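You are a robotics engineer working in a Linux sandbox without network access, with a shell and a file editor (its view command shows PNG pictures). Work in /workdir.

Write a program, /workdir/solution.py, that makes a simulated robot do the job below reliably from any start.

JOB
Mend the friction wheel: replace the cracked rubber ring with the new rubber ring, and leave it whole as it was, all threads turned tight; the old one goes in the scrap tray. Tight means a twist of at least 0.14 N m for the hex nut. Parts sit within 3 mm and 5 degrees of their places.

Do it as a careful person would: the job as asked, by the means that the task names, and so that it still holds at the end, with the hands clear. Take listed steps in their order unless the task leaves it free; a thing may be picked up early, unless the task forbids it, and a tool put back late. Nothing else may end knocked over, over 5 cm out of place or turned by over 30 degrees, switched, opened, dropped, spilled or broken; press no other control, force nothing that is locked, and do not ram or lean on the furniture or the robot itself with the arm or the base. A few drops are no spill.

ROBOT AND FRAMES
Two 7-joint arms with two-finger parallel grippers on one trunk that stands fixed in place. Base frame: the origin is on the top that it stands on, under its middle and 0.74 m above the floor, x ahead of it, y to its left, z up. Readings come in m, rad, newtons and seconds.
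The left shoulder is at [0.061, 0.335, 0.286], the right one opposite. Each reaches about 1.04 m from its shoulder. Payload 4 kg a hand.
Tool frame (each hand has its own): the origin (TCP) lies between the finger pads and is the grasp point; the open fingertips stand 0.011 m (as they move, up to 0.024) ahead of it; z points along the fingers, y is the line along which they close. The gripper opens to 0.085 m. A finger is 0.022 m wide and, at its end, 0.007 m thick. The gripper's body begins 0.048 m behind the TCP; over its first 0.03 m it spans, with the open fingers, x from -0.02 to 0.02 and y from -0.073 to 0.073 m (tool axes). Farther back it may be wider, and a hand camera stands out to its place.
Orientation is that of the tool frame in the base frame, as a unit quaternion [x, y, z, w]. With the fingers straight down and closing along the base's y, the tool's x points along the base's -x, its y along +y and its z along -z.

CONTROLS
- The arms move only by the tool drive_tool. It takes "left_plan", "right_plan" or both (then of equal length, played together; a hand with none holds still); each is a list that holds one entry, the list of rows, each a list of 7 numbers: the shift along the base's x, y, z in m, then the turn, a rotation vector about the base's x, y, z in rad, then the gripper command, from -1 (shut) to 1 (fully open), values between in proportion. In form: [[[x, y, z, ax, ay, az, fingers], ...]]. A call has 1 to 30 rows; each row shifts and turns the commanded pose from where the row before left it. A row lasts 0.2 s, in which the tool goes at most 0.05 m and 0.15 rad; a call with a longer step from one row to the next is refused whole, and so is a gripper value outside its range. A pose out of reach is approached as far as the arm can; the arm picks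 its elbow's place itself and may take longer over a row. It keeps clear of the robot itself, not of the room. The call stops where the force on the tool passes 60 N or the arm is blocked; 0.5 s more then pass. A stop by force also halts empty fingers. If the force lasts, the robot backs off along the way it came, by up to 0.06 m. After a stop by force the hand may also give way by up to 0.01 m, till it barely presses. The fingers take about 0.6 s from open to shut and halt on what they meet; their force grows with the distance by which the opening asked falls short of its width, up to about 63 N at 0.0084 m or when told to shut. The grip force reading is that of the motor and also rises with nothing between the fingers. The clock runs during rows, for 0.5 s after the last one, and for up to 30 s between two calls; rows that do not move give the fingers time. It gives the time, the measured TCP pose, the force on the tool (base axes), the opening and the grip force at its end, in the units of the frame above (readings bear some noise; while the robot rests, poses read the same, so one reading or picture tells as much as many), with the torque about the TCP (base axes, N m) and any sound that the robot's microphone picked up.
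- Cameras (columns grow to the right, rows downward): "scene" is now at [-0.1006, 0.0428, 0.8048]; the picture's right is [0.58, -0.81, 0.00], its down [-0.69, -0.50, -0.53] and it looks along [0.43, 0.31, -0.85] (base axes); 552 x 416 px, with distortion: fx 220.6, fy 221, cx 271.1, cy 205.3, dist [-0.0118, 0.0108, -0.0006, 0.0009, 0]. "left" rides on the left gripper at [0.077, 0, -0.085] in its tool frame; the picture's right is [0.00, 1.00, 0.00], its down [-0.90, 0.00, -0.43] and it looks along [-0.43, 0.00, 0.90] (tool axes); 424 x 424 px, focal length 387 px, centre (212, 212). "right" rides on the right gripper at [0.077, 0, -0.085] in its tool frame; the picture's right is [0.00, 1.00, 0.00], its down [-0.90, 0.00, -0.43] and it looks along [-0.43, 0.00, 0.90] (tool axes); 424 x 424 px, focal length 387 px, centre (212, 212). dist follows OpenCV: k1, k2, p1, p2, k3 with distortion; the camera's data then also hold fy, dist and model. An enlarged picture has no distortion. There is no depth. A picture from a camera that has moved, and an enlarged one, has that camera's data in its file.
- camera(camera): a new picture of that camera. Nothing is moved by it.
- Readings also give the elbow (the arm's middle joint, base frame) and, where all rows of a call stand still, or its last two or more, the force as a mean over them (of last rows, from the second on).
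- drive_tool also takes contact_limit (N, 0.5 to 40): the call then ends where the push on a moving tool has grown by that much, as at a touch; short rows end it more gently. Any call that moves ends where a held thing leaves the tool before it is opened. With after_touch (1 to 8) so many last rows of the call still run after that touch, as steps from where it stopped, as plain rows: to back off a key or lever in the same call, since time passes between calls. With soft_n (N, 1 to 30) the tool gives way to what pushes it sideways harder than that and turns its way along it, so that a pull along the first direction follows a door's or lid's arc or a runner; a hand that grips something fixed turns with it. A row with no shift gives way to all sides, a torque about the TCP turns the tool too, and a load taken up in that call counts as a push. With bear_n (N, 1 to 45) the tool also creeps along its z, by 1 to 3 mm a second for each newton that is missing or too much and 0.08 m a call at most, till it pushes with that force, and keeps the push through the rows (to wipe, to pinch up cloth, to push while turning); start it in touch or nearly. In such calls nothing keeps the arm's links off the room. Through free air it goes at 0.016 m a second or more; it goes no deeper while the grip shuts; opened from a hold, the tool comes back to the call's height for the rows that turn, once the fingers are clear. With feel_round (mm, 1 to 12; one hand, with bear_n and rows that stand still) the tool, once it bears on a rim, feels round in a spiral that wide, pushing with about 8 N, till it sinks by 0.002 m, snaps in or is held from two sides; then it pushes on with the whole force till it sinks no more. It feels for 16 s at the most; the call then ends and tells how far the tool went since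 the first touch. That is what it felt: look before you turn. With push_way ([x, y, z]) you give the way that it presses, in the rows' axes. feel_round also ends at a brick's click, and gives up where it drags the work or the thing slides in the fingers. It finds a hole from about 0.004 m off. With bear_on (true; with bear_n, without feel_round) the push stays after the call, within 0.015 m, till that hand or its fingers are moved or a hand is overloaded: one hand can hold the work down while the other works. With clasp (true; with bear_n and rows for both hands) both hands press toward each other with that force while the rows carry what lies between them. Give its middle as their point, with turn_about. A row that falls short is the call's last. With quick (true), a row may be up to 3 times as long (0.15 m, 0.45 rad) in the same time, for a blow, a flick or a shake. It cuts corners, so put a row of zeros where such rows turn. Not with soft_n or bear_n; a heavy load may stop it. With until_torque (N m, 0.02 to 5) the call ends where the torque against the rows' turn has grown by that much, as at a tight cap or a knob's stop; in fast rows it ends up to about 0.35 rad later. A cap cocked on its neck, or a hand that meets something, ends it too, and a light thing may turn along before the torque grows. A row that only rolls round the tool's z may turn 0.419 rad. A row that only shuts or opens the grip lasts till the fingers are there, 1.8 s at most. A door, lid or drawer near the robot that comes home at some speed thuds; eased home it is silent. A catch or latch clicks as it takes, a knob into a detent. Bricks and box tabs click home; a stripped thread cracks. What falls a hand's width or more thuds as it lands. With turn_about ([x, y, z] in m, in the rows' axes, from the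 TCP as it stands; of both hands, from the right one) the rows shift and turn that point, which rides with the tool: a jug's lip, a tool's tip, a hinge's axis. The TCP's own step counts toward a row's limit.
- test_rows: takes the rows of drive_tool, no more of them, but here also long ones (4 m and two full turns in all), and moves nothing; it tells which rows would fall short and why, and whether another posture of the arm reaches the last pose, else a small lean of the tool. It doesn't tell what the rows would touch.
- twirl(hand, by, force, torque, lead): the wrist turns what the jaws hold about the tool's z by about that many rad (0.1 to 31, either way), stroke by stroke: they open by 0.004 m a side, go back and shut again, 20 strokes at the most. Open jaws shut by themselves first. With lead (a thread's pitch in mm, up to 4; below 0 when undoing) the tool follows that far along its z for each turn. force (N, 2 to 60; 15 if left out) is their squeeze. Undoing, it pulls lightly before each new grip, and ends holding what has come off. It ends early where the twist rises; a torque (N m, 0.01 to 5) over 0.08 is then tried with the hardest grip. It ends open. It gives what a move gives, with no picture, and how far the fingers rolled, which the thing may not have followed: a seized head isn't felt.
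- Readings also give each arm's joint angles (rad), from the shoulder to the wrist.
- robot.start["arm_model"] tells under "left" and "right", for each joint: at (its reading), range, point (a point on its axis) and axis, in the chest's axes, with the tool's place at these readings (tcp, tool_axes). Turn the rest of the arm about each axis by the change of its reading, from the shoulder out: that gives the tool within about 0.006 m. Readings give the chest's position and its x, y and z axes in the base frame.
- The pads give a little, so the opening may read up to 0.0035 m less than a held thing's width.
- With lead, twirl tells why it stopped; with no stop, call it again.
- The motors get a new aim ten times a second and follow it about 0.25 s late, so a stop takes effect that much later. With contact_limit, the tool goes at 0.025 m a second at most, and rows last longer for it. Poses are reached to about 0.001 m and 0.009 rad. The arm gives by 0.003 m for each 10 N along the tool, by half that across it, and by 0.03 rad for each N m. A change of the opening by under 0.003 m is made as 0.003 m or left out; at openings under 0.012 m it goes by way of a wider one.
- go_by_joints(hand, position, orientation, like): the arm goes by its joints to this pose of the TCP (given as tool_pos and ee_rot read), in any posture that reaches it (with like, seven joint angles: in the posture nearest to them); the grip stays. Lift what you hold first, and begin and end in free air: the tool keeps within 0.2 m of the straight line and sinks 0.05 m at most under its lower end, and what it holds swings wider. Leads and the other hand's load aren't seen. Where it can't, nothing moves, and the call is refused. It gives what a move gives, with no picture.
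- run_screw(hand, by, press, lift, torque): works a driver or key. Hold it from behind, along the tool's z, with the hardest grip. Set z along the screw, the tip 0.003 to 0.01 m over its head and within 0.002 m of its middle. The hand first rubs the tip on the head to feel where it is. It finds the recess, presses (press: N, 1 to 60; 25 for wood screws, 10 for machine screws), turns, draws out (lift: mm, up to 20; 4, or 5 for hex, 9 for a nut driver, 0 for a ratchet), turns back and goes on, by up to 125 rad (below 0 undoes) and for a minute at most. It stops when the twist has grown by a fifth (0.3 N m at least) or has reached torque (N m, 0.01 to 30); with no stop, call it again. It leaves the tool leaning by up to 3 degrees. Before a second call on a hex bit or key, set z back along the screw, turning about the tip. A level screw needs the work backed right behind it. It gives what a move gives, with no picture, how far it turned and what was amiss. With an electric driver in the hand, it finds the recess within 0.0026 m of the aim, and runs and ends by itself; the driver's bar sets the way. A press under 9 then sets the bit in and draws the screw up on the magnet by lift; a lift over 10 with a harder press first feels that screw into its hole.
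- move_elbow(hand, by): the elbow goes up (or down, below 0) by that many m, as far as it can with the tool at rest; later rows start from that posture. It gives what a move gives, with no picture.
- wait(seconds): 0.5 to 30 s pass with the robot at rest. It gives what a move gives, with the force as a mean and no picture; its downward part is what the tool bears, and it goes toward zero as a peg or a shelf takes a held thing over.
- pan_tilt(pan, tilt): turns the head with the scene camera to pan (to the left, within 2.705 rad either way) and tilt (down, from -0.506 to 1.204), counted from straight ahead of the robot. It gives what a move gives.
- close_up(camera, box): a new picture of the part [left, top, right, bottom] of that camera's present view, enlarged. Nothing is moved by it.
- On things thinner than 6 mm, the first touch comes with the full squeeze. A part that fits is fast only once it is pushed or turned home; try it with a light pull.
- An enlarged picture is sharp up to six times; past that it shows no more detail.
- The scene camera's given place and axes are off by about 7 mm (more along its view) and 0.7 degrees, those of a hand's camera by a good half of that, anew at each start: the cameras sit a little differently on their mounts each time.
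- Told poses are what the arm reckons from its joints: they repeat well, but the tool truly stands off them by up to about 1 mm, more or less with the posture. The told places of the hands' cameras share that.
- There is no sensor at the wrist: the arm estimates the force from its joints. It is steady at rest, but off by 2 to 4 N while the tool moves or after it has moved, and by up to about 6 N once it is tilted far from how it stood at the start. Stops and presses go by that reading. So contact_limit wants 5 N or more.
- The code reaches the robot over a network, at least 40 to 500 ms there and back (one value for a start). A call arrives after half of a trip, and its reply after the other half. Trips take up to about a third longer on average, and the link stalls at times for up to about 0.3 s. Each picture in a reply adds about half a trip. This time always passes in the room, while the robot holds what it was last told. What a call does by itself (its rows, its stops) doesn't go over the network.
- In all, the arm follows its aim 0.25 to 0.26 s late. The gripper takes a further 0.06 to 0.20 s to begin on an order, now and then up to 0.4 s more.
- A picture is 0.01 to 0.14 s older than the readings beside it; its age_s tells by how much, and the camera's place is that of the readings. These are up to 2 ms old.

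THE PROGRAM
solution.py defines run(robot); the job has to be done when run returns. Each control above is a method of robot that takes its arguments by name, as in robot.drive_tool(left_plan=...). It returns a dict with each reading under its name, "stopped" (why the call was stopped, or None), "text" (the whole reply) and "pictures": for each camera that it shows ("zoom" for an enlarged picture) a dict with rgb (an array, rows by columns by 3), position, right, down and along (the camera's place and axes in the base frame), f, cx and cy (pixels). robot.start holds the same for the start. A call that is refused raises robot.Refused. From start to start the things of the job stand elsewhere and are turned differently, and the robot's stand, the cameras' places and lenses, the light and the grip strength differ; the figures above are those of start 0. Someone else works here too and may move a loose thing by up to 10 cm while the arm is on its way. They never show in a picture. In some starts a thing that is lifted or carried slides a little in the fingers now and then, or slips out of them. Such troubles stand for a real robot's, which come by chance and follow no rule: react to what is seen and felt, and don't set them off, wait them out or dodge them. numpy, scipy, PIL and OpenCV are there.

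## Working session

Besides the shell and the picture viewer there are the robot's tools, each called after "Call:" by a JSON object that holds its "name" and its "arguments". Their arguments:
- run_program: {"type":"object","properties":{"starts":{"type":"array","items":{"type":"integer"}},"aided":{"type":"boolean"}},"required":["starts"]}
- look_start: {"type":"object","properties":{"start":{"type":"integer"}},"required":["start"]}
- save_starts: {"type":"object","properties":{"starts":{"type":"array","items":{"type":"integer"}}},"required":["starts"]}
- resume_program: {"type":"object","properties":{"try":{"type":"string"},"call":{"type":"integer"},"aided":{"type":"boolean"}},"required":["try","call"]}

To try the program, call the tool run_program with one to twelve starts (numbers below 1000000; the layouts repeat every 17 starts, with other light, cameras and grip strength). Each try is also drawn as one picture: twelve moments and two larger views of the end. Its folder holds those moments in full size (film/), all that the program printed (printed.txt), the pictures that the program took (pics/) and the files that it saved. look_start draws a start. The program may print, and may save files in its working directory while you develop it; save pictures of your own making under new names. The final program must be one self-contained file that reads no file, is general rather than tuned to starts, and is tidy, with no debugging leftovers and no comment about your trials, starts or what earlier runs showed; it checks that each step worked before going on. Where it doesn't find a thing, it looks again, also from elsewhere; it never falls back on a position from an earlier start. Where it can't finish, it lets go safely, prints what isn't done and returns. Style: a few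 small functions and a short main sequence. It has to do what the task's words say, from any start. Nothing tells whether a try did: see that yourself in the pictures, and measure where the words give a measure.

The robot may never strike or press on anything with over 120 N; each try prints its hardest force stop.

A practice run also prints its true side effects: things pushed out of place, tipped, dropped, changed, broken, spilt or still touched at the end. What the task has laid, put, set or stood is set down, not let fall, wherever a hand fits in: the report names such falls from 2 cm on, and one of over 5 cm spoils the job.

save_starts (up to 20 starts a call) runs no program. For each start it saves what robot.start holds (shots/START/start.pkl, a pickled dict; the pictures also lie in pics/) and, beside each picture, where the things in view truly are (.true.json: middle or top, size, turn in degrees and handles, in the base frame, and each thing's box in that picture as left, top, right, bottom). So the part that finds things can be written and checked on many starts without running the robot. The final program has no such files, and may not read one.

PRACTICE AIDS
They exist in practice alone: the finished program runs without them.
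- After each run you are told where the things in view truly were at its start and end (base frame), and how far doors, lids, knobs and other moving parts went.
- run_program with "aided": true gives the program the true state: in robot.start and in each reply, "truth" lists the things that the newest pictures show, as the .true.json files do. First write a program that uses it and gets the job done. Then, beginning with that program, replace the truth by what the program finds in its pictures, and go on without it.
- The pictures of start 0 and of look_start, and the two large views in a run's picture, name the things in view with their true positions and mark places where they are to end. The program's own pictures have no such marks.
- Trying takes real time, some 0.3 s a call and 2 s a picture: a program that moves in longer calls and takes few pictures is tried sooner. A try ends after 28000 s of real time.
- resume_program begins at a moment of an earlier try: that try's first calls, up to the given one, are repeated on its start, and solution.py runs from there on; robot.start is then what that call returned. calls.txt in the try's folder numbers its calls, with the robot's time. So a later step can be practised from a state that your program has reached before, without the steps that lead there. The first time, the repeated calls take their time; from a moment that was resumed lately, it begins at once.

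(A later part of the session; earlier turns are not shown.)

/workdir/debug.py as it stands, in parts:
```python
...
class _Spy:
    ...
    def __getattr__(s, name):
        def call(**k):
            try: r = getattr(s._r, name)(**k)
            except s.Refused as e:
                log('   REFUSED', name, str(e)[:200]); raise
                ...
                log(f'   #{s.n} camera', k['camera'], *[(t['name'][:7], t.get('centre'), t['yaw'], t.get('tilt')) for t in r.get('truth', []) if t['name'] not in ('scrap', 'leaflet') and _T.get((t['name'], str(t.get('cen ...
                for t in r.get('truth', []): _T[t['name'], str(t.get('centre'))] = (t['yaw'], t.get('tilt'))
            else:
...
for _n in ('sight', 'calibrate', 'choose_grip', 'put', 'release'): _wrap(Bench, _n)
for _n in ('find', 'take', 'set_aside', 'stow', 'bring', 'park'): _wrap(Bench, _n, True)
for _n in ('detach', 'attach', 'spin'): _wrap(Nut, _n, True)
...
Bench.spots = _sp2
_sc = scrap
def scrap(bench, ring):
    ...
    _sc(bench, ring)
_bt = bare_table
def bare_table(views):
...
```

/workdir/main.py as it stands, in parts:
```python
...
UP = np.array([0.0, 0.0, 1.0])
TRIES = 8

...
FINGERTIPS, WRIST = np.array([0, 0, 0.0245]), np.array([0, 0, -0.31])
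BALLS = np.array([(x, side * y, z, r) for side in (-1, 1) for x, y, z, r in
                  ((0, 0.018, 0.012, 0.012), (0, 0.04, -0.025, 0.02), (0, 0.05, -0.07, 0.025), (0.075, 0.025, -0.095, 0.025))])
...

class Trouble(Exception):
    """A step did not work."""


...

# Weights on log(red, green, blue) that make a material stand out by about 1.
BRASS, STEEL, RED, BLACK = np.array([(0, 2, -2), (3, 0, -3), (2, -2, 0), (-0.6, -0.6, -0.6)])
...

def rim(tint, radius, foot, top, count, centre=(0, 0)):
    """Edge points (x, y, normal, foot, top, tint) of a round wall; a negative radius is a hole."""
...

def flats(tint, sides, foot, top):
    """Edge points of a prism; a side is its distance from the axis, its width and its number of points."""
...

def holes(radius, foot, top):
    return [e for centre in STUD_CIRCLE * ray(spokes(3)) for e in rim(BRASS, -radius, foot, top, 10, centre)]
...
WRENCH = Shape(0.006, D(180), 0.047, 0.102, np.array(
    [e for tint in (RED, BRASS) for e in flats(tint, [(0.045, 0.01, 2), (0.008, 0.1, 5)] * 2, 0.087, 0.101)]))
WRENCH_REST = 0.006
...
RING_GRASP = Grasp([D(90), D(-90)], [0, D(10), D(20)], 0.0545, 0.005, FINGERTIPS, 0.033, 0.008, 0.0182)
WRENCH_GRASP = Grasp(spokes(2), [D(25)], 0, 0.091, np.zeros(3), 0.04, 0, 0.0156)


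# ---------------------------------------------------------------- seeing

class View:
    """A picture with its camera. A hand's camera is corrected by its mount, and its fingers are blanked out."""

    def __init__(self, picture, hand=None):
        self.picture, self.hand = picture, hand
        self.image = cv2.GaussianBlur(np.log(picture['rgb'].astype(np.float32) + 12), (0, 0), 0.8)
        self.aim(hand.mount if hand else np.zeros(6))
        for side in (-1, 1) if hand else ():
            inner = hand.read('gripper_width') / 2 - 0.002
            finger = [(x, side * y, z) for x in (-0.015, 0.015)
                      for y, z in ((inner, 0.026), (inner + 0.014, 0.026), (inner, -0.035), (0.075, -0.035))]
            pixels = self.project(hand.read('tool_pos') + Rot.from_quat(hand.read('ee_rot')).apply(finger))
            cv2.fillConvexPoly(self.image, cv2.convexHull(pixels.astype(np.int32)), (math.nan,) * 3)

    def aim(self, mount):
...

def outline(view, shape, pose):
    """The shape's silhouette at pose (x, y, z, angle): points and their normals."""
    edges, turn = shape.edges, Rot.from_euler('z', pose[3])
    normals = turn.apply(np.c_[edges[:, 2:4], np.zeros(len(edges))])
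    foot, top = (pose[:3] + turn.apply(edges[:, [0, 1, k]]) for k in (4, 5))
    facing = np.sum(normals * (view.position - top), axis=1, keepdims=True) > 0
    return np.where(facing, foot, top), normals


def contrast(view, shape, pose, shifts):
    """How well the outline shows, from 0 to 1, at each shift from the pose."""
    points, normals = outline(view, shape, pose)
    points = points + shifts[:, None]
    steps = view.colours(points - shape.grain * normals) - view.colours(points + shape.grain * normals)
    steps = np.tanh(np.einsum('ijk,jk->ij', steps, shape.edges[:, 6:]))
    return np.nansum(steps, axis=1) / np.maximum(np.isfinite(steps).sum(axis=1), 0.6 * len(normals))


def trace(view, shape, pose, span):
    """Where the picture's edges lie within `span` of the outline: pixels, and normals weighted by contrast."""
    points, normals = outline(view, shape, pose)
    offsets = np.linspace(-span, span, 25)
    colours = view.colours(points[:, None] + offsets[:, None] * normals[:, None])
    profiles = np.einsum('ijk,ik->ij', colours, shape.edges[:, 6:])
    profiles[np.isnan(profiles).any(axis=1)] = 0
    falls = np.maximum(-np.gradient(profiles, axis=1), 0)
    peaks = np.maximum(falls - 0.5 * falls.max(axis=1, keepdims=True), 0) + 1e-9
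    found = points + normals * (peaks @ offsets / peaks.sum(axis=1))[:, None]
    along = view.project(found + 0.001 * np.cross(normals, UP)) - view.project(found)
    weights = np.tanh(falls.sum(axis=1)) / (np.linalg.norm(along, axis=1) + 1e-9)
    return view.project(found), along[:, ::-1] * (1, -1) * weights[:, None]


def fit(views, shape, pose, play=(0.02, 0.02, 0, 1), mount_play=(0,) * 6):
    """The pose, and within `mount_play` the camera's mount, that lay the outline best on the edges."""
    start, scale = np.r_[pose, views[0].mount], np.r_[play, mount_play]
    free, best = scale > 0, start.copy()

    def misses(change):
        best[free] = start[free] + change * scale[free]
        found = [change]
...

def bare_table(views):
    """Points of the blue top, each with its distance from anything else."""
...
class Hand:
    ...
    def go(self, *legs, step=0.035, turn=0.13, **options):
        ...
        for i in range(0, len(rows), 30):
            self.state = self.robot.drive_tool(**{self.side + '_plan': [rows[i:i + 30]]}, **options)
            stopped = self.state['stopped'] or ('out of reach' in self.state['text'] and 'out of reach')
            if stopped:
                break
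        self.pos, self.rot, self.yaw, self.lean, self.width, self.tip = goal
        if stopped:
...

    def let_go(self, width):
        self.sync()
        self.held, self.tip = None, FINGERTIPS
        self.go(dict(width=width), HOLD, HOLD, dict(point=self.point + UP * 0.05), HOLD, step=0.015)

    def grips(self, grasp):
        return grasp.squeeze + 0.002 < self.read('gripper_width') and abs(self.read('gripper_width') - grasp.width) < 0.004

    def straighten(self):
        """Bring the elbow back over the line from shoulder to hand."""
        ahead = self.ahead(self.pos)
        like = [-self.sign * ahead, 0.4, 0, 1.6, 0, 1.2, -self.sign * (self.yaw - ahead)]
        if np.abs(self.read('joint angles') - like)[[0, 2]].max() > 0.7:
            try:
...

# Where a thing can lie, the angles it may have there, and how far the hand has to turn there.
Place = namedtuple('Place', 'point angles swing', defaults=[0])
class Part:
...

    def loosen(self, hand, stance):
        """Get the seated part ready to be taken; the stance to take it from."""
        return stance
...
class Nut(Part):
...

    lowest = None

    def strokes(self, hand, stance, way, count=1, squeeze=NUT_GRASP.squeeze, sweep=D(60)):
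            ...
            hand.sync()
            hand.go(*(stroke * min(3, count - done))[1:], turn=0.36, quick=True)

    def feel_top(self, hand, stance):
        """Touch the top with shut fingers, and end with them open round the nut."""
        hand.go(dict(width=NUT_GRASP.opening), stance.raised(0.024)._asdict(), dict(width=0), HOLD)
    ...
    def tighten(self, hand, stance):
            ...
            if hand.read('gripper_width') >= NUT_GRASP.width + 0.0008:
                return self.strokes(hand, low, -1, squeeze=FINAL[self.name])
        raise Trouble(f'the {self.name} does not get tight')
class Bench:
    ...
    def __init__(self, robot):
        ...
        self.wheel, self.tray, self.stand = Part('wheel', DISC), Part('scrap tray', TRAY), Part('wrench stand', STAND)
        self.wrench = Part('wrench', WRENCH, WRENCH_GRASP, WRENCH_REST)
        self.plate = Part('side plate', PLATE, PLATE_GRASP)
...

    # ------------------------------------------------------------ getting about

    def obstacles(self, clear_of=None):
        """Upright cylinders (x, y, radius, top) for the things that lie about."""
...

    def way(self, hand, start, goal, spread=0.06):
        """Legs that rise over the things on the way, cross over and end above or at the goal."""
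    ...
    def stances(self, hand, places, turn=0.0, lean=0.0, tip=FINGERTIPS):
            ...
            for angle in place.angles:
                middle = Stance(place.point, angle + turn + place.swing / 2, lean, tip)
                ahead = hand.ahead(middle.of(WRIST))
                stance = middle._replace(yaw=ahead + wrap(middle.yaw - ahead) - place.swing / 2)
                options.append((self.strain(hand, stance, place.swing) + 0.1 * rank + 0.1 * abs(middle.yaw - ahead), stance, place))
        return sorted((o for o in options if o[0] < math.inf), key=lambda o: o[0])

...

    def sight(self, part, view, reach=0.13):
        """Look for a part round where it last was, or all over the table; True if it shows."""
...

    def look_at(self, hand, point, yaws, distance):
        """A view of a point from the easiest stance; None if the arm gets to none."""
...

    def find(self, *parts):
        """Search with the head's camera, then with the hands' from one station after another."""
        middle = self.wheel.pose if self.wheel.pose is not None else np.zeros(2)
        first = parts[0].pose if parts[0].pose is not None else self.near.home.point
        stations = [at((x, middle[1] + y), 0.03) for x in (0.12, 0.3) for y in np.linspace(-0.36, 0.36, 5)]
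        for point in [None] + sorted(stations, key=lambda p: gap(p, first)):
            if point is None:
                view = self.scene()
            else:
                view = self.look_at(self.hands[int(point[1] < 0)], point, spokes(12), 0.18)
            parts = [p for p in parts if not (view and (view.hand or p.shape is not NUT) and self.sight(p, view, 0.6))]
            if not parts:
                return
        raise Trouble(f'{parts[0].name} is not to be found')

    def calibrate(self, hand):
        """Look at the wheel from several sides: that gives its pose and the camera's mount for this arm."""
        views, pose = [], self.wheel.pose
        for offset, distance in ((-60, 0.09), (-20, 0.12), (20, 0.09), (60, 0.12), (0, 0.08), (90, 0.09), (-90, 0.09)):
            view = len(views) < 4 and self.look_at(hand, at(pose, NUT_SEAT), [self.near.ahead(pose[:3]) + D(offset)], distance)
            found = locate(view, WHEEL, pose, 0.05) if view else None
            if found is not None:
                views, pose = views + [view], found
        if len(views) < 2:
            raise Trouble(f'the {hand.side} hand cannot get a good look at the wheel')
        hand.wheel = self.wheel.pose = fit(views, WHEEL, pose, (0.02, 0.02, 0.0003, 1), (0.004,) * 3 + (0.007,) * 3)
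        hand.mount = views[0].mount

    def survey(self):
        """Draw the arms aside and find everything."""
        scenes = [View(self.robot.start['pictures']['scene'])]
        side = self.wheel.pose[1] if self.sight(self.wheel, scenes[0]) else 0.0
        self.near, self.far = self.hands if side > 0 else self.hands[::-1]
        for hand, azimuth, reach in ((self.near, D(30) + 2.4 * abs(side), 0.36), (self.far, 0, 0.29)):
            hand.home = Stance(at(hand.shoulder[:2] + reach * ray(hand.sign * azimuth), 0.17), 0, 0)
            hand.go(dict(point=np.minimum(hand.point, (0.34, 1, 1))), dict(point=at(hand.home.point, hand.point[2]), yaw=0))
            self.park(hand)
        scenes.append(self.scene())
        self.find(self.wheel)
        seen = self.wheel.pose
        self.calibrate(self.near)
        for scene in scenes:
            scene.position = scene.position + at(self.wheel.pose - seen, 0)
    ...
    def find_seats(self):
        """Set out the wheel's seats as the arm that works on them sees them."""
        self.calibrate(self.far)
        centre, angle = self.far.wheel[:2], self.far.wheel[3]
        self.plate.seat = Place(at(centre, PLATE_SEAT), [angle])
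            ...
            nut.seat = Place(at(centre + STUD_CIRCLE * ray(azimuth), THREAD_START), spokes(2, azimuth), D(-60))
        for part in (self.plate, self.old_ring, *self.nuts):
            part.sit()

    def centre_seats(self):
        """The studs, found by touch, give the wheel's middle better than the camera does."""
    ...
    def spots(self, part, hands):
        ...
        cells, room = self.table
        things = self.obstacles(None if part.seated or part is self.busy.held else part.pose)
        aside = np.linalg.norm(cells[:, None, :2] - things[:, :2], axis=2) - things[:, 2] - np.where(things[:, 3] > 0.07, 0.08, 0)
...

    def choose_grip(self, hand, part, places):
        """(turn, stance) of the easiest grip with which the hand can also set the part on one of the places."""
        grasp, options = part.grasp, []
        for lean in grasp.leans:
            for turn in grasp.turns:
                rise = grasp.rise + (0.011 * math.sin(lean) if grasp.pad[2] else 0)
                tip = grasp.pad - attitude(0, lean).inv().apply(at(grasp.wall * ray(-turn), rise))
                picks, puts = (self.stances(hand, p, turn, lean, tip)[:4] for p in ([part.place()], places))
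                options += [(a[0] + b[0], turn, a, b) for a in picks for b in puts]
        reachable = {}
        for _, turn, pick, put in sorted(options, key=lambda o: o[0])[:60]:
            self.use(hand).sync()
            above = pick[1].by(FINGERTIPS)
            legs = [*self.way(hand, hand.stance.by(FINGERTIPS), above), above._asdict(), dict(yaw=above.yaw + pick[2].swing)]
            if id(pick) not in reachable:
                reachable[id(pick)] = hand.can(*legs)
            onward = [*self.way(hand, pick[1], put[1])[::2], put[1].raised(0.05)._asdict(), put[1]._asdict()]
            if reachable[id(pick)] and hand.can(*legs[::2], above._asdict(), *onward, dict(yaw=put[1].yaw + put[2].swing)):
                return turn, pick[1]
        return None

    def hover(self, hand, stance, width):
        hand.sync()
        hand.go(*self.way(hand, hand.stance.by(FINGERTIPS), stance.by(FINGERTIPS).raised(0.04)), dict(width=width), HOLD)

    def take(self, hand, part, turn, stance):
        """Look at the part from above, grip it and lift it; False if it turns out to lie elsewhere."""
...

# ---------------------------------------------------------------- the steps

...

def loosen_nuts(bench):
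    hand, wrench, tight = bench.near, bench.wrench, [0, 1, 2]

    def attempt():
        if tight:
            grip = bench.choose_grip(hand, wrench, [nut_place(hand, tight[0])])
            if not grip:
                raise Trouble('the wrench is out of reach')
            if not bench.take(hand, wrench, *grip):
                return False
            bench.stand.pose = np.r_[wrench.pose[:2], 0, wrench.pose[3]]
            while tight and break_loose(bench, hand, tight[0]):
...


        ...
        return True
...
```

View /tmp/m.png

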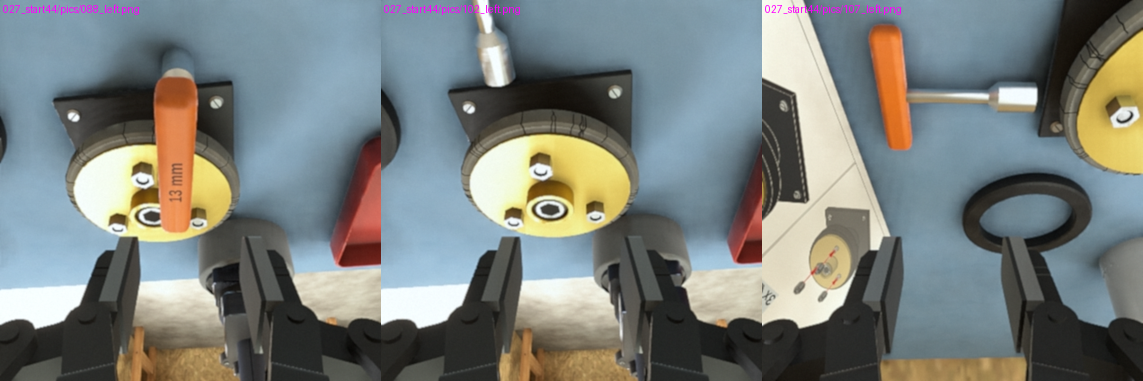

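```bash
cd /workdir && cp main.py main_v2.py && python3 - <<'E'
s=open('main.py').read()
def rep(a,b,n=1):
    global s
    assert s.count(a)>=1, a
    assert n!=1 or s.count(a)==1, ('many',a)
    s=s.replace(a,b)
def between(a,b,new):
    global s
    i=s.index(a); j=s.index(b,i); s=s[:i]+new+s[j:]

rep("TRIES = 8","TRIES = 10")
between("BALLS = np.array","POSTS =",'''BALLS = np.array([(x, side * y, z, r) for x, y, z, r in (
    (0, 0.018, 0.012, 0.012), (0, 0.04, -0.025, 0.02), (0, 0.05, -0.07, 0.025), (0, 0.01, -0.15, 0.035),
    (0, 0.01, -0.24, 0.04), (0.075, 0.025, -0.095, 0.025)) for side in (-1, 1)])
''')
between("\n\nFINAL =","\n\nclass Trouble","")
rep("squeeze=FINAL[self.name]","squeeze=0")

between("# Weights on log(red","def rim(",'''# A material: weights on log(red, green, blue) that make it stand out by about 1, and its hue (red/green, green/blue).
BRASS, STEEL, RED, BLACK = np.array([(0, 2, -2, 0.15, 0.9), (3, 0, -3, 0, 0), (2, -2, 0, 0.9, 0), (-0.6, -0.6, -0.6, 0, 0)])
ORANGES = np.array([(2, -2, 0, 0.65, 0.75), (0, 2, -2, 0.65, 0.75)])
# Weights that turn a step in those logs into steps in brightness and in hue.
CHANGE = np.array([(0.4, 4, 0), (0.4, -4, 3), (0.4, 0, -3)])

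# An outline. grain: the step of a search; period: the turn after which it looks the same, 0 if round;
# anywhere: it is to be told from any background, not only from the usual one.
Shape = namedtuple('Shape', 'grain period radius height edges anywhere', defaults=[False])
# How a thing is taken: `wall` from its axis and `rise` over its foot, by the tool's point `pad`.
# The hand then pitches by `pitch` to stand it up.
Grasp = namedtuple('Grasp', 'turns leans wall rise pad opening squeeze width pitch', defaults=[0])
# A way in which a fallen thing may lie. whole: its outline tells enough to take it straight to its place.
Lie = namedtuple('Lie', 'shape grasp pitches whole')


''')
between("def flats(","def holes(",'''def flats(tint, sides, foot, top, centre=(0, 0)):
    """Edge points of a prism; a side is its distance from the axis, its width and its number of points."""
    return [[*(centre + depth * n + width * s * np.array([-n[1], n[0]])), *n, foot, top, *tint]
            for n, (depth, width, count) in zip(ray(spokes(len(sides))), sides) for s in np.linspace(-0.35, 0.35, count)]


''')
rep("[e for tint in (RED, BRASS) for e in flats","[e for tint in ORANGES for e in flats")
rep('''WRENCH_GRASP = Grasp(spokes(2), [D(25)], 0, 0.091, np.zeros(3), 0.04, 0, 0.0156)
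''','''WRENCH_GRASP = Grasp(spokes(2), [D(25)], 0, 0.091, np.zeros(3), 0.04, 0, 0.0156)

TILTED_PLATE = Shape(0.005, 0, 0.056, 0.017, np.array(
    rim(BRASS, 0.056, 0.001, 0.003, 32) + rim(BRASS, -0.0115, 0.017, 0.017, 4)), True)
LYING_NUT = Shape(0.0015, D(180), 0.008, 0.007, np.array(
    flats(STEEL, [(0.005, 0.009, 4), (0, 0, 0)] * 2, -0.0065, 0.0065)
    + flats(STEEL, [(0, 0, 0), (0.0075, 0.011, 5)] * 2, 0, 0)), True)
LYING_WRENCH = Shape(0.004, D(360), 0.05, 0.01, np.array(
    flats(ORANGES[0], [(0.008, 0.1, 6), (0.045, 0.01, 2)] * 2, -0.005, 0.005, (0.094, 0))
    + flats(STEEL, [(0, 0, 0), (0.004, 0.06, 4)] * 2, 0, 0, (0.055, 0))
    + flats(STEEL, [(0, 0, 0), (0.01, 0.02, 2), (0.012, 0.014, 2), (0.01, 0.02, 2)], 0, 0, (0.012, 0))), True)
RING_LIES = [Lie(ring_shape(STEEL)._replace(anywhere=True), RING_GRASP, np.arange(0.05, 0.9, 0.15), True)]
PLATE_LIES = [Lie(TILTED_PLATE, PLATE_GRASP, np.arange(0.05, 0.9, 0.15), False)]
NUT_LIES = [Lie(NUT._replace(anywhere=True), NUT_GRASP, [0], True),
            Lie(LYING_NUT, Grasp(spokes(2), [0], 0, -0.005, FINGERTIPS, 0.027, 0.01, 0.0145, D(55)), [0], False)]
WRENCH_LIES = [Lie(WRENCH._replace(anywhere=True), WRENCH_GRASP, [0], True),
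               Lie(LYING_WRENCH, Grasp([0], [D(20), D(35)], 0.048, -0.0075, FINGERTIPS, 0.035, 0, 0.008, D(90)),
                   np.arange(-0.75, 0.6, 0.15), False)]
''')

between("def outline(","def bare_table(",'''def outline(view, shape, pose):
    """The shape's silhouette at pose (x, y, z, angle, pitch): points and their normals."""
    edges, turn = shape.edges, Rot.from_euler('ZY', pose[3:])
    normals = turn.apply(np.c_[edges[:, 2:4], np.zeros(len(edges))])
    foot, top = (pose[:3] + turn.apply(edges[:, [0, 1, k]]) for k in (4, 5))
    facing = np.sum(normals * (view.position - top), axis=1, keepdims=True) > 0
    return np.where(facing, foot, top), normals


def step(shape, inside, outside):
    """How much the colours inside the shape's edges stand out from those outside."""
    if shape.anywhere:
        return np.linalg.norm((inside - outside) @ CHANGE, axis=-1)
    return np.sum((inside - outside) * shape.edges[:, 6:9], axis=-1)


def contrast(view, shape, pose, shifts):
    """How well the outline shows, from 0 to 1, at each shift from the pose."""
    points, normals = outline(view, shape, pose)
    inside, outside = (view.colours(points + side * shape.grain * normals + shifts[:, None]) for side in (-1, 1))
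    steps = np.tanh(step(shape, inside, outside))
    if shape.anywhere:
        hues = shape.edges[:, 9:]
        steps /= 1 + (np.linalg.norm(np.diff(inside) + hues, axis=-1) / (0.2 + 0.4 * np.linalg.norm(hues, axis=1))) ** 4
    return np.nansum(steps, axis=1) / np.maximum(np.isfinite(steps).sum(axis=1), 0.6 * len(normals))


def trace(view, shape, pose, span):
    """Where the picture's edges lie within `span` of the outline: pixels, and normals weighted by contrast."""
    points, normals = outline(view, shape, pose)
    offsets = np.linspace(-span, span, 25)
    colours = view.colours(points + offsets[:, None, None] * normals)
    profiles = step(shape, colours[0], colours).T
    profiles[np.isnan(profiles).any(axis=1)] = 0
    rises = np.maximum(np.gradient(profiles, axis=1), 0)
    peaks = np.maximum(rises - 0.5 * rises.max(axis=1, keepdims=True), 0) + 1e-9
    found = points + normals * (peaks @ offsets / peaks.sum(axis=1))[:, None]
    along = view.project(found + 0.001 * np.cross(normals, UP)) - view.project(found)
    weights = np.tanh(rises.sum(axis=1)) / (np.linalg.norm(along, axis=1) + 1e-9)
    return view.project(found), along[:, ::-1] * (1, -1) * weights[:, None]


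def fit(views, shape, pose, play=(0.02, 0.02, 0, 1, 0), mount_play=(0,) * 6):
    """The pose, and within `mount_play` the camera's mount, that lay the outline best on the edges."""
    start, scale = np.r_[pose, views[0].mount], np.r_[play, mount_play]
    free, best = scale > 0, start.copy()

    def misses(change):
        best[free] = start[free] + change * scale[free]
        found = [change]
        for view, (pixels, normals) in zip(views, traces):
            view.aim(best[5:].copy())
            found.append(np.sum((view.project(outline(view, shape, best[:5])[0]) - pixels) * normals, axis=1))
        return np.concatenate(found)

    change, pixel = np.zeros(free.sum()), np.linalg.norm(views[0].position - pose[:3]) / views[0].picture['f']
    for span in (1.5, 0.9, 0.5):
        traces = [trace(view, shape, best[:5], max(span * shape.grain, 3 * pixel)) for view in views]
        change = least_squares(misses, change, loss='soft_l1', f_scale=0.7).x
        misses(change)
    return best[:5]


def scan(views, shape, pose, reach, taken=(), heights=(0,), pitches=(0,)):
    """(contrast, pose) of the best match within `reach` of a pose and off the `taken` circles (x, y, radius)."""
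    steps = np.arange(-reach, reach + 1e-6, shape.grain)
    shifts = np.stack(np.meshgrid(steps, steps, heights), -1).reshape(-1, 3)
    centres = pose[:3] + shifts
    pixels = views[0].project(centres + UP * shape.height) / views[0].image.shape[1::-1]
    wanted = (np.abs(pixels - 0.5) < 0.7).all(axis=1) & (np.abs(centres[:, 0] - 0.18) < 0.24)
    for *spot, radius in taken:
        wanted &= np.linalg.norm(centres[:, :2] - spot, axis=1) > radius
    shifts, best = shifts[wanted], (0, pose)
    for pitch in pitches:
        count = max(1, round(shape.period / D(10) if shape.period else 25 * abs(pitch)))
        for turn in wrap(np.arange(count) / count, 1) * (shape.period or D(360)):
            for some in np.array_split(shifts, len(shifts) // 20000 + 1) if len(shifts) else ():
                scores = np.mean([contrast(view, shape, pose + (0, 0, 0, turn, pitch), some) for view in views], axis=0)
                if scores.max() > best[0]:
                    best = scores.max(), pose + (*some[scores.argmax()], turn, pitch)
    return best


def locate(view, shape, pose, reach, taken=()):
    """The pose of a shape that lies level within `reach` of the given pose; None if it does not show."""
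    score, pose = scan([view], shape, pose, reach, taken)
    return fit([view], shape, pose) if score > 0.55 else None


def locate_fallen(views, lie, point, taken):
    """(contrast, pose) of a thing that may lie at any height and slope round a point."""
    heights = np.arange(0, 0.075, min(4 * lie.shape.grain, 0.012))
    score, pose = scan(views, lie.shape, np.r_[point[:2], 0, 0, 0], 0.11, taken, heights, lie.pitches)
    return score, fit(views, lie.shape, pose, (0.02, 0.02, 0.02, 1, 0.3 * (len(lie.pitches) > 1)))


''')

# ---- Hand
rep('''            self.state = self.robot.drive_tool(**{self.side + '_plan': [rows[i:i + 30]]}, **options)
''','''            try:
                self.state = self.robot.drive_tool(**{self.side + '_plan': [rows[i:i + 30]]}, **options)
            except self.robot.Refused as refusal:
                raise Trouble(f'the {self.side} arm refused: {refusal}')
''')
between("    def let_go(self","    def straighten",'''    def let_go(self, width):
        self.sync()
        self.held, self.tip = None, FINGERTIPS
        self.go(dict(width=width), HOLD, HOLD, dict(point=self.point - self.rot.apply(UP * 0.05)), HOLD, step=0.015)

    def holds(self):
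        """Something keeps the fingers from closing as far as they were told to."""
        return self.read('gripper_width') > self.width + 0.002

    def grips(self, grasp):
        return self.holds() and abs(self.read('gripper_width') - grasp.width) < 0.004

''')

between("# Where a thing can lie, the angles","    def loosen(self, hand, stance):\n        \"\"\"Get",'''# Where a thing can lie, the angles it may have there, how far the hand has to turn there, and how it slopes.
Place = namedtuple('Place', 'point angles swing slope', defaults=[0, (0, 0)])


class Part:
    """A thing with its last known pose and, if it belongs in the wheel, its seat.

    It is `lost` when that pose is in doubt, and has a `lie` when it has been found after that.
    """

    over_seat = 0.0015

    def __init__(self, name, shape, lies=(), rest=0.0):
        self.name, self.shape, self.lies, self.rest = name, shape, lies, rest
        self.pose = self.seat = self.lie = None
        self.seated = self.lost = False

    @property
    def grasp(self):
        return (self.lie or self.lies[0]).grasp

    def settle(self, pose, lie=None):
        self.pose, self.lie, self.seated, self.lost = pose, lie, False, False
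        if lie and self.seat and gap(pose, self.seat.point) < 0.0025 and pose[2] < self.seat.point[2] + self.over_seat:
            self.sit()

    def sit(self):
        self.pose, self.lie, self.seated = np.r_[self.seat.point, self.seat.angles[0], 0], None, True

    def place(self):
        if self.seated:
            return self.seat
        count = {0: 12, D(60): 6}.get((self.lie or self).shape.period, 1)
        return Place(self.pose[:3], spokes(count, self.pose[3]), 0, self.pose[4] * ray(self.pose[3]))

''')
rep("    lowest = None\n","    lowest, over_seat = None, 0.005\n")
rep('''            hand.go(*(stroke * min(3, count - done))[1:], turn=0.36, quick=True)
''','''            hand.go(*(stroke * min(3, count - done))[1:], turn=0.36, quick=True)
            if hand.read('gripper_width') < NUT_GRASP.width - 0.002:
                raise Trouble(f'the {self.name} is not between the fingers')
''')
between("        self.wrench = Part('wrench'","    # ------------------------------------------------------------ getting about",'''        self.wrench = Part('wrench', WRENCH, WRENCH_LIES, WRENCH_REST)
        self.plate = Part('side plate', PLATE, PLATE_LIES)
        self.old_ring, self.new_ring = Part('cracked ring', OLD_RING, RING_LIES), Part('new ring', NEW_RING, RING_LIES)
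        self.nuts = [Nut(f'{nth} nut', NUT, NUT_LIES) for nth in ('first', 'second', 'third')]
        self.parts = [self.wheel, self.tray, self.stand, self.wrench, self.plate, self.old_ring, self.new_ring, *self.nuts]
        self.near = self.far = self.busy = self.table = None
        self.pins, self.snags = [], []

''')
between("    def obstacles(self","    def way(self",'''    def obstacles(self, without=None):
        """Upright cylinders (x, y, radius, top) for the things that lie about."""
        return np.array([(*p.pose[:2], p.shape.radius, p.pose[2] + p.shape.height) for p in self.parts
                         if p.pose is not None and not p.seated and p not in (without, *(h.held for h in self.hands))]
                        + [(0, 0, 0, 0), *self.pins])

    def strain(self, hand, stance, swing=0):
        """How awkward a stance is: for the arm, for the things round the hand, and by how it went before."""
        things = np.array([thing for thing in self.obstacles() if gap(thing, stance.point) > 0.6 * thing[2]])
        total = abs(stance.lean) / D(10) + sum(5 for snag in self.snags if gap(snag.point, stance.point) < 0.008
                                               and abs(wrap(snag.yaw - stance.yaw, D(180))) < D(25))
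        for pose in (stance, stance._replace(yaw=stance.yaw + swing)):
            wrist, balls = pose.of(WRIST), pose.of(BALLS[:, :3])
            if not 0.25 < np.linalg.norm(wrist - hand.shoulder) < 0.73 or (balls[2:, 2] < BALLS[2:, 3]).any():
                return math.inf
            aside = np.linalg.norm(balls[:, None, :2] - things[:, :2], axis=2) - things[:, 2]
            room = np.hypot(np.maximum(aside, 0), np.maximum(balls[:, 2:] - things[:, 3], 0)) - BALLS[:, 3:]
            excess = (*(0.015 - room.min(axis=0)) / 0.004, (0.32 - gap(wrist, hand.shoulder)) / 0.03,
                      (np.abs(balls[:, 0] - 0.19).max() - 0.18) / 0.03, (abs(pose.yaw - hand.ahead(wrist)) - D(100)) / D(30),
                      *[(0.17 - gap(p, other.shoulder)) / 0.02 for p in (wrist, *balls[-2:]) for other in self.hands])
            total += sum(max(e, 0) for e in excess) / 2
        return total

''')
rep('''                middle = Stance(place.point, angle + turn + place.swing / 2, lean, tip)
''','''                yaw = angle + turn + place.swing / 2
                along, across = ray(yaw + spokes(4)[:2]) @ place.slope
                middle = Stance(place.point - UP * math.sin(across) * tip[1], yaw, lean + along, tip)
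''')
rep('''                options.append((self.strain(hand, stance, place.swing) + 0.1 * rank + 0.1 * abs(middle.yaw - ahead), stance, place))
''','''                cost = self.strain(hand, stance, place.swing) + abs(across) / D(8) + 0.1 * (rank + abs(stance.yaw - ahead))
                options.append((cost, stance, place))
'''.replace("abs(stance.yaw - ahead)","abs(yaw - ahead)"))

between("    def sight(self","    def look_at(",'''    def taken(self, part):
        """Circles (x, y, radius) round the things that could be mistaken for a part."""
        twins = [p for p in self.parts if p is not part and p.pose is not None and p.lies and p.lies is part.lies]
        return [(*p.pose[:2], 0.012 + 0.2 * p.shape.radius) for p in twins] + [(*self.wheel.pose[:2], 0.11)
                                                                               for _ in range(part is self.stand)]

    def sight(self, part, view, reach=0.13):
        """Look for a part round where it last was, or all over the table; True if it shows."""
        guess, reach = (part.pose, reach) if part.pose is not None else (np.array([0.18, 0, part.rest, 0, 0]), 0.8)
        for z in dict.fromkeys((min(guess[2], part.rest), part.rest)):
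            pose = locate(view, part.shape, np.r_[guess[:2], z, guess[3], 0], reach, self.taken(part))
            if pose is not None:
                part.settle(pose)
                return True
        return False

''')
between("    def find(self","    def calibrate(",'''    def find(self, *parts):
        """Look where the first of the parts last was, then with the head's camera, then from station to station."""
        middle = self.wheel.pose if self.wheel.pose is not None else np.zeros(2)
        last = [at(p.pose, 0.03) for p in parts[:1] if p.pose is not None]
        stations = [at((x, middle[1] + y), 0.03) for x in (0.12, 0.3) for y in np.linspace(-0.36, 0.36, 5)]
        for point in [*last, None, *sorted(stations, key=lambda p: gap(p, (*last, self.near.home.point)[0]))]:
            view = self.scene() if point is None else self.look_at(self.hands[int(point[1] < 0)], point, spokes(12), 0.18)
            parts = [p for p in parts if not (view and (view.hand or p.shape is not NUT) and self.sight(p, view, 0.6))]
            if not parts:
                return
        raise Trouble(f'the {parts[0].name} is not to be found')

    def look_round(self, point, distance):
        """Two views of a point from different sides, by one hand; none if neither hand gets them."""
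        for hand in self.far, self.near:
            views = []
            for side in (-50, 50, 0, 120):
                yaws = hand.ahead(point) + np.radians([side, side - 10, side + 10])
                views += filter(None, [self.look_at(hand, point, yaws, distance)])
                if len(views) == 2:
                    return views
        return []

    def search(self, part):
        """Find a lost part, however it has come to lie."""
        best = 0.5, None, None
        for offset in [(0, 0), *0.12 * ray(spokes(6))] if part.lies else ():
            point = at(part.pose[:2] + offset, 0.02)
            views = self.look_round(point, 0.15 + part.shape.radius) if abs(point[0] - 0.2) < 0.2 else []
            found = [(*locate_fallen(views, lie, point, self.taken(part)), lie) for lie in part.lies if views]
            best = max([best, *found], key=lambda match: match[0])
            if best[0] > 0.65:
                break
        return part.settle(*best[1:]) if best[2] else self.find(part)

''')
rep("fit(views, WHEEL, pose, (0.02, 0.02, 0.0003, 1), (0.004,)","fit(views, WHEEL, pose, (0.02, 0.02, 0.0003, 1, 0), (0.004,)")
rep('''        self.find(self.wheel)
        seen = self.wheel.pose
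        self.calibrate(self.near)
''','''        if not self.sight(self.wheel, scenes[1], 0.6):
            self.find(self.wheel)
        seen = self.wheel.pose
        for hand in self.far, self.near:
            self.calibrate(hand)
''')
rep("        self.calibrate(self.far)\n","")
rep('''        for part in (self.plate, self.old_ring, *self.nuts):
            part.sit()
''','''        for part in (self.plate, self.old_ring, *self.nuts):
            part.sit()
        self.pins = [(*centre, 0.011, 0.066), *((*nut.seat.point[:2], 0.005, NUT_TOP) for nut in self.nuts)]
''')
rep("things = self.obstacles(None if part.seated or part is self.busy.held else part.pose)","things = self.obstacles(part)")

between("    def choose_grip(","    def hover(",'''    def choose_grip(self, hand, part, places):
        """(turn, lean, stance) of the easiest grip with which the hand can also set the part on one of the places."""
        grasp, options = part.grasp, []
        for lean in grasp.leans:
            for turn in grasp.turns:
                rise = grasp.rise + (0.011 * math.sin(lean) if grasp.pad[2] else 0)
                tip = grasp.pad - attitude(0, lean).inv().apply(at(grasp.wall * ray(-turn), rise))
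                picks = self.stances(hand, [part.place()], turn, lean, tip)
                puts = self.stances(hand, places, turn, lean - grasp.pitch, tip)
                options += [(a[0] + b[0], turn, a, b) for a in picks[:4] for b in puts[:4]]
        reachable = {}
        for _, turn, pick, put in sorted(options, key=lambda o: o[0])[:60]:
            self.use(hand).sync()
            above = pick[1].by(FINGERTIPS)
            legs = [*self.way(hand, hand.stance.by(FINGERTIPS), above), above._asdict(), dict(yaw=above.yaw + pick[2].swing)]
            if id(pick) not in reachable:
                reachable[id(pick)] = hand.can(*legs)
            onward = [*self.way(hand, pick[1], put[1])[::2], put[1].raised(0.05)._asdict(), put[1]._asdict()]
            if reachable[id(pick)] and hand.can(*legs[::2], above._asdict(), *onward, dict(yaw=put[1].yaw + put[2].swing)):
                return turn, put[1].lean, pick[1]
        return None

''')
between("    def take(self","# ---------------------------------------------------------------- the steps",'''    def take(self, hand, part, turn, lean, stance):
        """Look at the part from above, grip it and lift it; False if it turns out to lie elsewhere."""
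        grasp, before = part.grasp, part.pose
        self.hover(hand, stance, grasp.opening)
        if part.seated:
            stance = part.loosen(hand, stance)
        elif not part.lie:
            part.lost = not self.sight(part, hand.look())
            change = (part.pose - before)[:4] * (1, 1, 1, bool(part.shape.period))
            if part.lost or np.linalg.norm(change[:3]) > 0.012 or abs(change[3]) > D(15):
                return False
            stance = stance._replace(point=part.pose[:3], yaw=stance.yaw + change[3])
        if hand.lower(stance) < 0.003:
            hand.go(dict(width=grasp.squeeze), HOLD, HOLD)
        if not hand.grips(grasp):
            self.snags.append(stance)
            raise Trouble(f'the grip on the {part.name} failed')
        hand.sync()
        tip = hand.rot.inv().apply(stance.point - hand.pos)
        tip[1] = stance.tip[1]
        if part.seated:
            part.detach(hand, stance)
        hand.held, hand.grip, part.seated = part, (turn, lean, tip), False
        if not hand.lift(0.03):
            raise Trouble(f'the {part.name} is stuck')
        return True

    def put(self, hand, places):
        """Carry the held part to one of the places and lower it until it touches; how high over the place it stays."""
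        part = hand.held
        spread = 0.25 if part.grasp.pitch else max(0.06, part.grasp.wall + 0.045, part.shape.radius + 0.01)
        hand.aimed = self.visit(hand, self.stances(hand, places, *hand.grip), spread)
        if hand.aimed is None:
            raise Trouble(f'the {hand.side} arm reaches no place for the {part.name}')
        left = hand.lower(hand.aimed, slack=0.004)
        if not hand.holds():
            raise Trouble(f'the {part.name} has left the hand')
        return left

    def release(self, hand):
        part = hand.held
        hand.let_go(part.grasp.opening)
        part.settle(np.r_[hand.aimed.point, hand.aimed.yaw - hand.grip[0], 0])

    def set_aside(self, hand, hands):
        """Set the held part on the table, where the given hands reach it, and see how it lies."""
        part, spots = hand.held, self.spots(hand.held, hands)
        for _ in range(3):
            if -0.003 < self.put(hand, spots) < 0.02:
                fell = part.lie
                self.release(hand)
                part.lost = bool(fell and fell.grasp.pitch) or not self.sight(part, hand.look())
                return
            hand.lift(0.03)
            spots = [s for s in self.spots(part, hands) if gap(s.point, hand.aimed.point) > 0.03]
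        raise Trouble(f'there is no room for the {part.name}')

    def recover(self, part):
        """After a mishap with a part: set it down if the hand still holds it, else let go and give it up as lost."""
        hand = self.busy
        hand.sync()
        if hand.held and hand.holds() and hand.lift(0.02):
            return self.set_aside(hand, [hand])
        if hand.held:
            part.pose = np.r_[hand.stance.of(hand.grip[2])[:2], 0, 0, 0]
        part.lost = True
        hand.let_go(hand.read('gripper_width') + 0.008)

    def persist(self, part, attempt):
        """Repeat an attempt with a part until it returns True, recovering from mishaps in between."""
        mishap = False
        for _ in range(TRIES):
            try:
                if mishap:
                    self.recover(part)
                mishap = False
                for lost in [p for p in self.parts if p.lost]:
                    self.search(lost)
                if attempt():
                    return
            except Trouble as trouble:
                print('Trying again:', trouble)
                mishap = True
        raise Trouble(f'the work on the {part.name} keeps going wrong')

    def bring(self, part, hands, places, arrive):
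        """Have one of the hands take a part to one of its places, by way of the table where need be."""
        def attempt():
            plans = [(h, True) for h in hands if not part.lie or part.lie.whole] + [(self.far, False), (self.near, False)]
            for hand, direct in plans:
                grip = self.choose_grip(hand, part, places() if direct else self.spots(part, [hand, *hands]))
                if grip:
                    break
            else:
                raise Trouble(f'no arm can move the {part.name}')
            if self.take(hand, part, *grip) and direct and arrive(hand):
                return True
            if hand.held:
                hand.lift(0.02)
                self.set_aside(hand, [hand] if direct else [hand, *hands])
        self.persist(part, attempt)

    def withdraw(self):
        """Set down whatever is still held, right where it is, and draw the arm back."""
        hand = self.busy
        if hand and hand.held:
            hand.sync()
            hand.lower(hand.stance._replace(point=at(hand.point, 0)))
            hand.let_go(hand.read('gripper_width') + 0.008)
        if hand:
            self.park(hand)


''')
between("def loosen_nuts(bench)","def lay_aside(",'''def loosen_nuts(bench):
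    """Break the nuts loose with the wrench, and stand it in its stand again, turned as it was."""
    stand, tight = bench.stand, [0, 1, 2]

    def stand_place():
        return Place(at(stand.pose, WRENCH_REST), [stand.pose[3]])

    def arrive(hand):
        while tight and break_loose(bench, hand, tight[0]):
            tight.pop(0)
        left = bench.put(hand, [stand_place()])
        if 0.022 < left < 0.06:
            left = hand.feel_round(hand.aimed, 10)
        stand.lost = not -0.003 < left <= 0.022
        if not stand.lost:
            bench.release(hand)
        return not (tight or stand.lost)
    bench.bring(bench.wrench, [bench.near], lambda: [nut_place(bench.near, tight[0]) if tight else stand_place()], arrive)


''')
rep('''        hand.held, hand.grip, part.seated = part, (turn, lean, tip), False
''','''        if part is self.wrench and self.stand.pose is None:
            self.stand.pose = part.pose * (1, 1, 0, 1, 0)
        hand.held, hand.grip, part.seated = part, (turn, lean, tip), False
''')
between("def lay_aside(","def tighten(bench",'''def lay_aside(bench, part):
    def arrive(hand):
        bench.set_aside(hand, [hand])
        return True
    bench.bring(part, [bench.far], lambda: bench.spots(part, [bench.far]), arrive)


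def scrap(bench, ring):
    tray = bench.tray

    def places():
        return [Place(at(tray.pose, 0.004), spokes(4, tray.pose[3] + D(a))) for a in (45, 25, 65)]

    def arrive(hand):
        tray.lost = not -0.003 < bench.put(hand, places()) < 0.018
        if not tray.lost:
            bench.release(hand)
            tray.lost = ring.lost = locate(hand.look(), SCRAP_RING, ring.pose, 0.03) is None
        return not tray.lost
    tray.lost = True
    bench.bring(ring, [bench.far, bench.near], places, arrive)


def fit_ring(bench, ring):
    """Lay the ring on the wheel and see whether it lies round the ridge; the arm that stands upright corrects it."""
    def arrive(hand):
        if bench.put(hand, [ring.seat]) > 0.02:
            return False
        bench.release(hand)
        bench.search(ring)
        return ring.seated
    bench.bring(ring, [bench.far, bench.near], lambda: [ring.seat], arrive)


def install(bench, part):
    def arrive(hand):
        if not part.attach(hand, bench.put(hand, [part.seat])):
            return False
        bench.release(hand)
        part.sit()
        return True
    bench.bring(part, [bench.far], lambda: [part.seat], arrive)


''')
between("def tighten(bench","XXXX" if False else "def run(robot)",'''def tighten(bench, nut):
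    def attempt():
        if not nut.seated:
            install(bench, nut)
        grip = bench.choose_grip(bench.far, nut, [nut.seat])
        if not grip:
            raise Trouble(f'the {nut.name} is out of reach')
        bench.hover(bench.far, grip[2], NUT_GRASP.opening)
        nut.tighten(bench.far, grip[2])
        bench.far.let_go(NUT_GRASP.opening)
        return True
    bench.persist(nut, attempt)


''')
i=s.index("def run(robot)")
s=s[:i]+'''def run(robot):
    bench = Bench(robot)
    try:
        bench.survey()
        bench.find_seats()
        loosen_nuts(bench)
        for nut in bench.nuts:
            lay_aside(bench, nut)
        bench.centre_seats()
        lay_aside(bench, bench.plate)
        scrap(bench, bench.old_ring)
        fit_ring(bench, bench.new_ring)
        for part in (bench.plate, *bench.nuts):
            install(bench, part)
        for nut in bench.nuts:
            tighten(bench, nut)
        print('The wheel is mended.')
    except Trouble as trouble:
        print('The wheel is not mended:', trouble)
    try:
        bench.withdraw()
    except Trouble as trouble:
        print('The arm is not drawn back:', trouble)
'''
s=s.replace("def step(shape","def standout(shape").replace("np.tanh(step(shape","np.tanh(standout(shape").replace("profiles = step(shape","profiles = standout(shape")
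open('main.py','w').write(s)
E
python3 -m pyflakes main.py; grep -n "abs(yaw - ahead)" main.py; sed -n '/def stances/,/return sorted/p' main.py
```

```text
637:                cost = self.strain(hand, stance, place.swing) + abs(across) / D(8) + 0.1 * (rank + abs(yaw - ahead))
    def stances(self, hand, places, turn=0.0, lean=0.0, tip=FINGERTIPS):
        """(strain, stance, place) for each way the hand can stand at the places, the easiest first."""
        options = []
        for rank, place in enumerate(places):
            for angle in place.angles:
                yaw = angle + turn + place.swing / 2
                along, across = ray(yaw + spokes(4)[:2]) @ place.slope
                middle = Stance(place.point - UP * math.sin(across) * tip[1], yaw, lean + along, tip)
                ahead = hand.ahead(middle.of(WRIST))
                stance = middle._replace(yaw=ahead + wrap(middle.yaw - ahead) - place.swing / 2)
                cost = self.strain(hand, stance, place.swing) + abs(across) / D(8) + 0.1 * (rank + abs(yaw - ahead))
                options.append((cost, stance, place))
        return sorted((o for o in options if o[0] < math.inf), key=lambda o: o[0])
python3.13: No module named pyflakes
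```

```bash
cd /workdir && python3 - <<'E'
s=open('main.py').read()
s=s.replace("0.1 * (rank + abs(yaw - ahead))","0.1 * (rank + abs(wrap(yaw - ahead)))")
open('main.py','w').write(s)
d=open('debug.py').read()
d=d.replace("for _n in ('find', 'take', 'set_aside', 'stow', 'bring', 'park')","for _n in ('find', 'take', 'set_aside', 'search', 'bring', 'park', 'recover')")
i=d.index("_sc = scrap"); j=d.index("_bt = bare_table"); d=d[:i]+d[j:]
d=d.replace("""            try: r = getattr(s._r, name)(**k)
""","""            try: r = _maybe_slip(s, name, k) or getattr(s._r, name)(**k)
""")
d=d.replace("""                for t in r.get('truth', []): _T[""","""                for t in r.get('truth', []): _seen.append(t)
                for t in r.get('truth', []): _T[""")
d+='''
_seen = []; _slip = {}; _rng = np.random.default_rng()
SLIP = globals().get('SLIP', {})
_tk = Bench.take
def _tk2(s, hand, part, *a):
    key = part.name.split()[-1]
    _slip.clear()
    if _rng.random() < SLIP.get(key, 0) and _count.get(part.name, 0) < SLIP.get('most', 2):
        _slip.update(hand=hand, rows=int(_rng.integers(4, 26)), part=part)
    return _tk(s, hand, part, *a)
_count = {}
Bench.take = _tk2
def _maybe_slip(s, name, k):
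    if name != 'drive_tool' or not _slip or _slip['hand'].held is None: return None
    key = _slip['hand'].side + '_plan'
    if key not in k or 'bear_n' in k or k.get('contact_limit') == 7:
        if k.get('contact_limit') == 7: _slip.clear()
        return None
    rows = k[key][0]; n = _slip['rows']
    if len(rows) <= n + 1:
        _slip['rows'] = max(0, n - len(rows)); return None
    g = rows[0][6]; w = float(_slip['hand'].read('gripper_width')) + 0.012
    n = min(n, 24)
    new = rows[:n] + [r[:6] + [2 * w / OPEN - 1] for r in rows[n:n + 2]] + [[0] * 6 + [2 * w / OPEN - 1]] * 2 + [[0] * 6 + [g]] * 2
    r = s._r.drive_tool(**{key: [new]})
    r['stopped'] = 'INJECTED: the held thing left the tool'
    _count[_slip['part'].name] = _count.get(_slip['part'].name, 0) + 1; _slip.clear()
    return r
_lf = locate_fallen; _nf = [0]
def locate_fallen(views, lie, point, taken):
    t0 = _time.process_time(); r = _lf(views, lie, point, taken); _nf[0] += 1
    part = _cur[0]; word = {'cracked': 'cracked', 'new': 'new'}.get(part.name.split()[0], part.name.split()[-1])
    truth = [t for t in _seen[-24:] if word in t['name'] and 'centre' in t and 'stand' not in t['name']]
    truth = list({str(t['centre']): t for t in truth}.values())
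    k = [i for i, l in enumerate(part.lies) if l is lie][0]
    log(f'FALLEN {_nf[0]} {part.name} lie{k} {r[0]:.2f}', r[1][:3], np.round(np.degrees(r[1][3:])), f'{_time.process_time() - t0:.0f}s', [(t['centre'], t['yaw'], t['tilt']) for t in truth if gap(t['centre'], point) < 0.2])
    if k == 0: _pk.dump(dict(name=part.name, point=point, taken=taken, truth=truth, views=[(v.picture, v.mount, np.isnan(v.image[..., 0])) for v in views]), open(f'fallen_{_nf[0]}.pkl', 'wb'))
    return r
_cur = [None]; _se = Bench.search
def _se2(s, part):
    _cur[0] = part; return _se(s, part)
Bench.search = _se2
'''
open('debug.py','w').write(d)
open('slip.py','w').write("\nSLIP = dict(wrench=0.3, nut=0.3, plate=0.5, ring=0.5, most=2)\n")
E
sed -i 's/ && python3 -m pyflakes main.py 2>\/dev\/null//' mk.sh; ./mk.sh; cat > /tmp/names.py <<'E'
import ast,builtins,sys
t=ast.parse(open('/workdir/main.py').read())
defined=set(dir(builtins))
for n in ast.walk(t):
    if isinstance(n,(ast.FunctionDef,ast.ClassDef)): defined.add(n.name)
    elif isinstance(n,ast.Name) and isinstance(n.ctx,ast.Store): defined.add(n.id)
    elif isinstance(n,ast.arg): defined.add(n.arg)
    elif isinstance(n,ast.alias): defined.add(n.asname or n.name)
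    elif isinstance(n,ast.ExceptHandler) and n.name: defined.add(n.name)
print('undefined',{n.id for n in ast.walk(t) if isinstance(n,ast.Name) and n.id not in defined})
used={n.id for n in ast.walk(t) if isinstance(n,ast.Name) and isinstance(n.ctx,ast.Load)}|{n.attr for n in ast.walk(t) if isinstance(n,ast.Attribute)}
print('unused',{n.name for n in ast.walk(t) if isinstance(n,ast.FunctionDef) and n.name not in used})
E
cp /tmp/names.py names.py; python3 names.py; python3 -c "import main"
```

```text
1062 main.py
undefined set()
unused {'__init__', 'run'}
```

```bash
cd /workdir && cat > ft.py <<'E'
import json,sys,time,pickle,numpy as np,cv2
from PIL import Image
import main as M
np.set_printoptions(precision=4,suppress=True,linewidth=200)
def fromfile(f):
    j=json.load(open(f[:-4]+'.json')); p={k:(np.array(v) if isinstance(v,list) else v) for k,v in j.items()}; p['rgb']=np.array(Image.open(f).convert('RGB'))
    return M.View(p)
def load(f):
    d=pickle.load(open(f,'rb')); vs=[]
    for p,m,mask in d['views']:
        v=M.View(p); v.aim(m); v.image[mask]=np.nan; vs.append(v)
    d['views']=vs; d['lies']={'ring':M.RING_LIES,'plate':M.PLATE_LIES,'nut':M.NUT_LIES,'wrench':M.WRENCH_LIES}[d['name'].split()[-1]]
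    return d
def draw(views,found,label='',crop=None):
    ims=[]
    for v in views:
        im=cv2.resize(v.picture['rgb'].astype(np.uint8),None,fx=2,fy=2,interpolation=cv2.INTER_CUBIC)
        for (shape,pose),col in zip(found,[(255,0,255),(0,255,0)]):
            for x,y in (v.project(M.outline(v,shape,pose)[0])+0.25)*2: cv2.circle(im,(int(x),int(y)),1 if crop else 3,col,-1)
        if crop:
            c=(v.project(crop[0])*2).astype(int); h=crop[1]; im=np.pad(im,((2000,2000),(2000,2000),(0,0)))[max(c[1]+2000-h,0):c[1]+2000+h,max(c[0]+2000-h,0):c[0]+2000+h]
        im=cv2.resize(im,(260,260),interpolation=cv2.INTER_AREA) if im.size else np.zeros((260,260,3),np.uint8); ims.append(im)
    im=np.hstack(ims); cv2.putText(im,label,(3,14),0,0.45,(255,255,0),1); return im
if __name__=='__main__':
    P='runs/027_start44/pics/'
    vs=[fromfile(P+f) for f in ('107_left.png','111_left.png')]
    for lie in M.WRENCH_LIES:
        t=time.time(); print(M.locate_fallen(vs,lie,np.array([0.225,0.047]),[]),time.time()-t)
    P='runs/026_start34/pics/'
    vs=[fromfile(P+f) for f in ('357_left.png','392_left.png')]
    t=time.time(); print(M.locate_fallen(vs,M.RING_LIES[0],np.array([0.2,0.28]),[]),time.time()-t)
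    vs=[fromfile(P+f) for f in ('331_right.png','364_left.png')]
    for lie in M.NUT_LIES:
        t=time.time(); print(M.locate_fallen(vs,lie,np.array([0.3,0.2]),[]),time.time()-t)
E
python3 ft.py; nproc
```

```text
(np.float64(0.6483939974463424), array([ 0.3156,  0.093 , -0.0873, -1.6148,  0.    ])) 0.8638811111450195
(np.float64(0.7992931454212622), array([ 0.2233,  0.1053,  0.0057, -0.054 ,  0.0386])) 42.258744955062866
(np.float64(0.6574645610474775), array([0.2049, 0.2776, 0.0348, 0.1171, 0.0297])) 5.665635108947754
(np.float64(0.6262022374761964), array([0.3401, 0.1788, 0.0012, 0.0538, 0.    ])) 3.617558479309082
(np.float64(0.5683313807749564), array([ 0.3414,  0.1791,  0.0099, -0.0975,  0.    ])) 8.728203296661377
2
```

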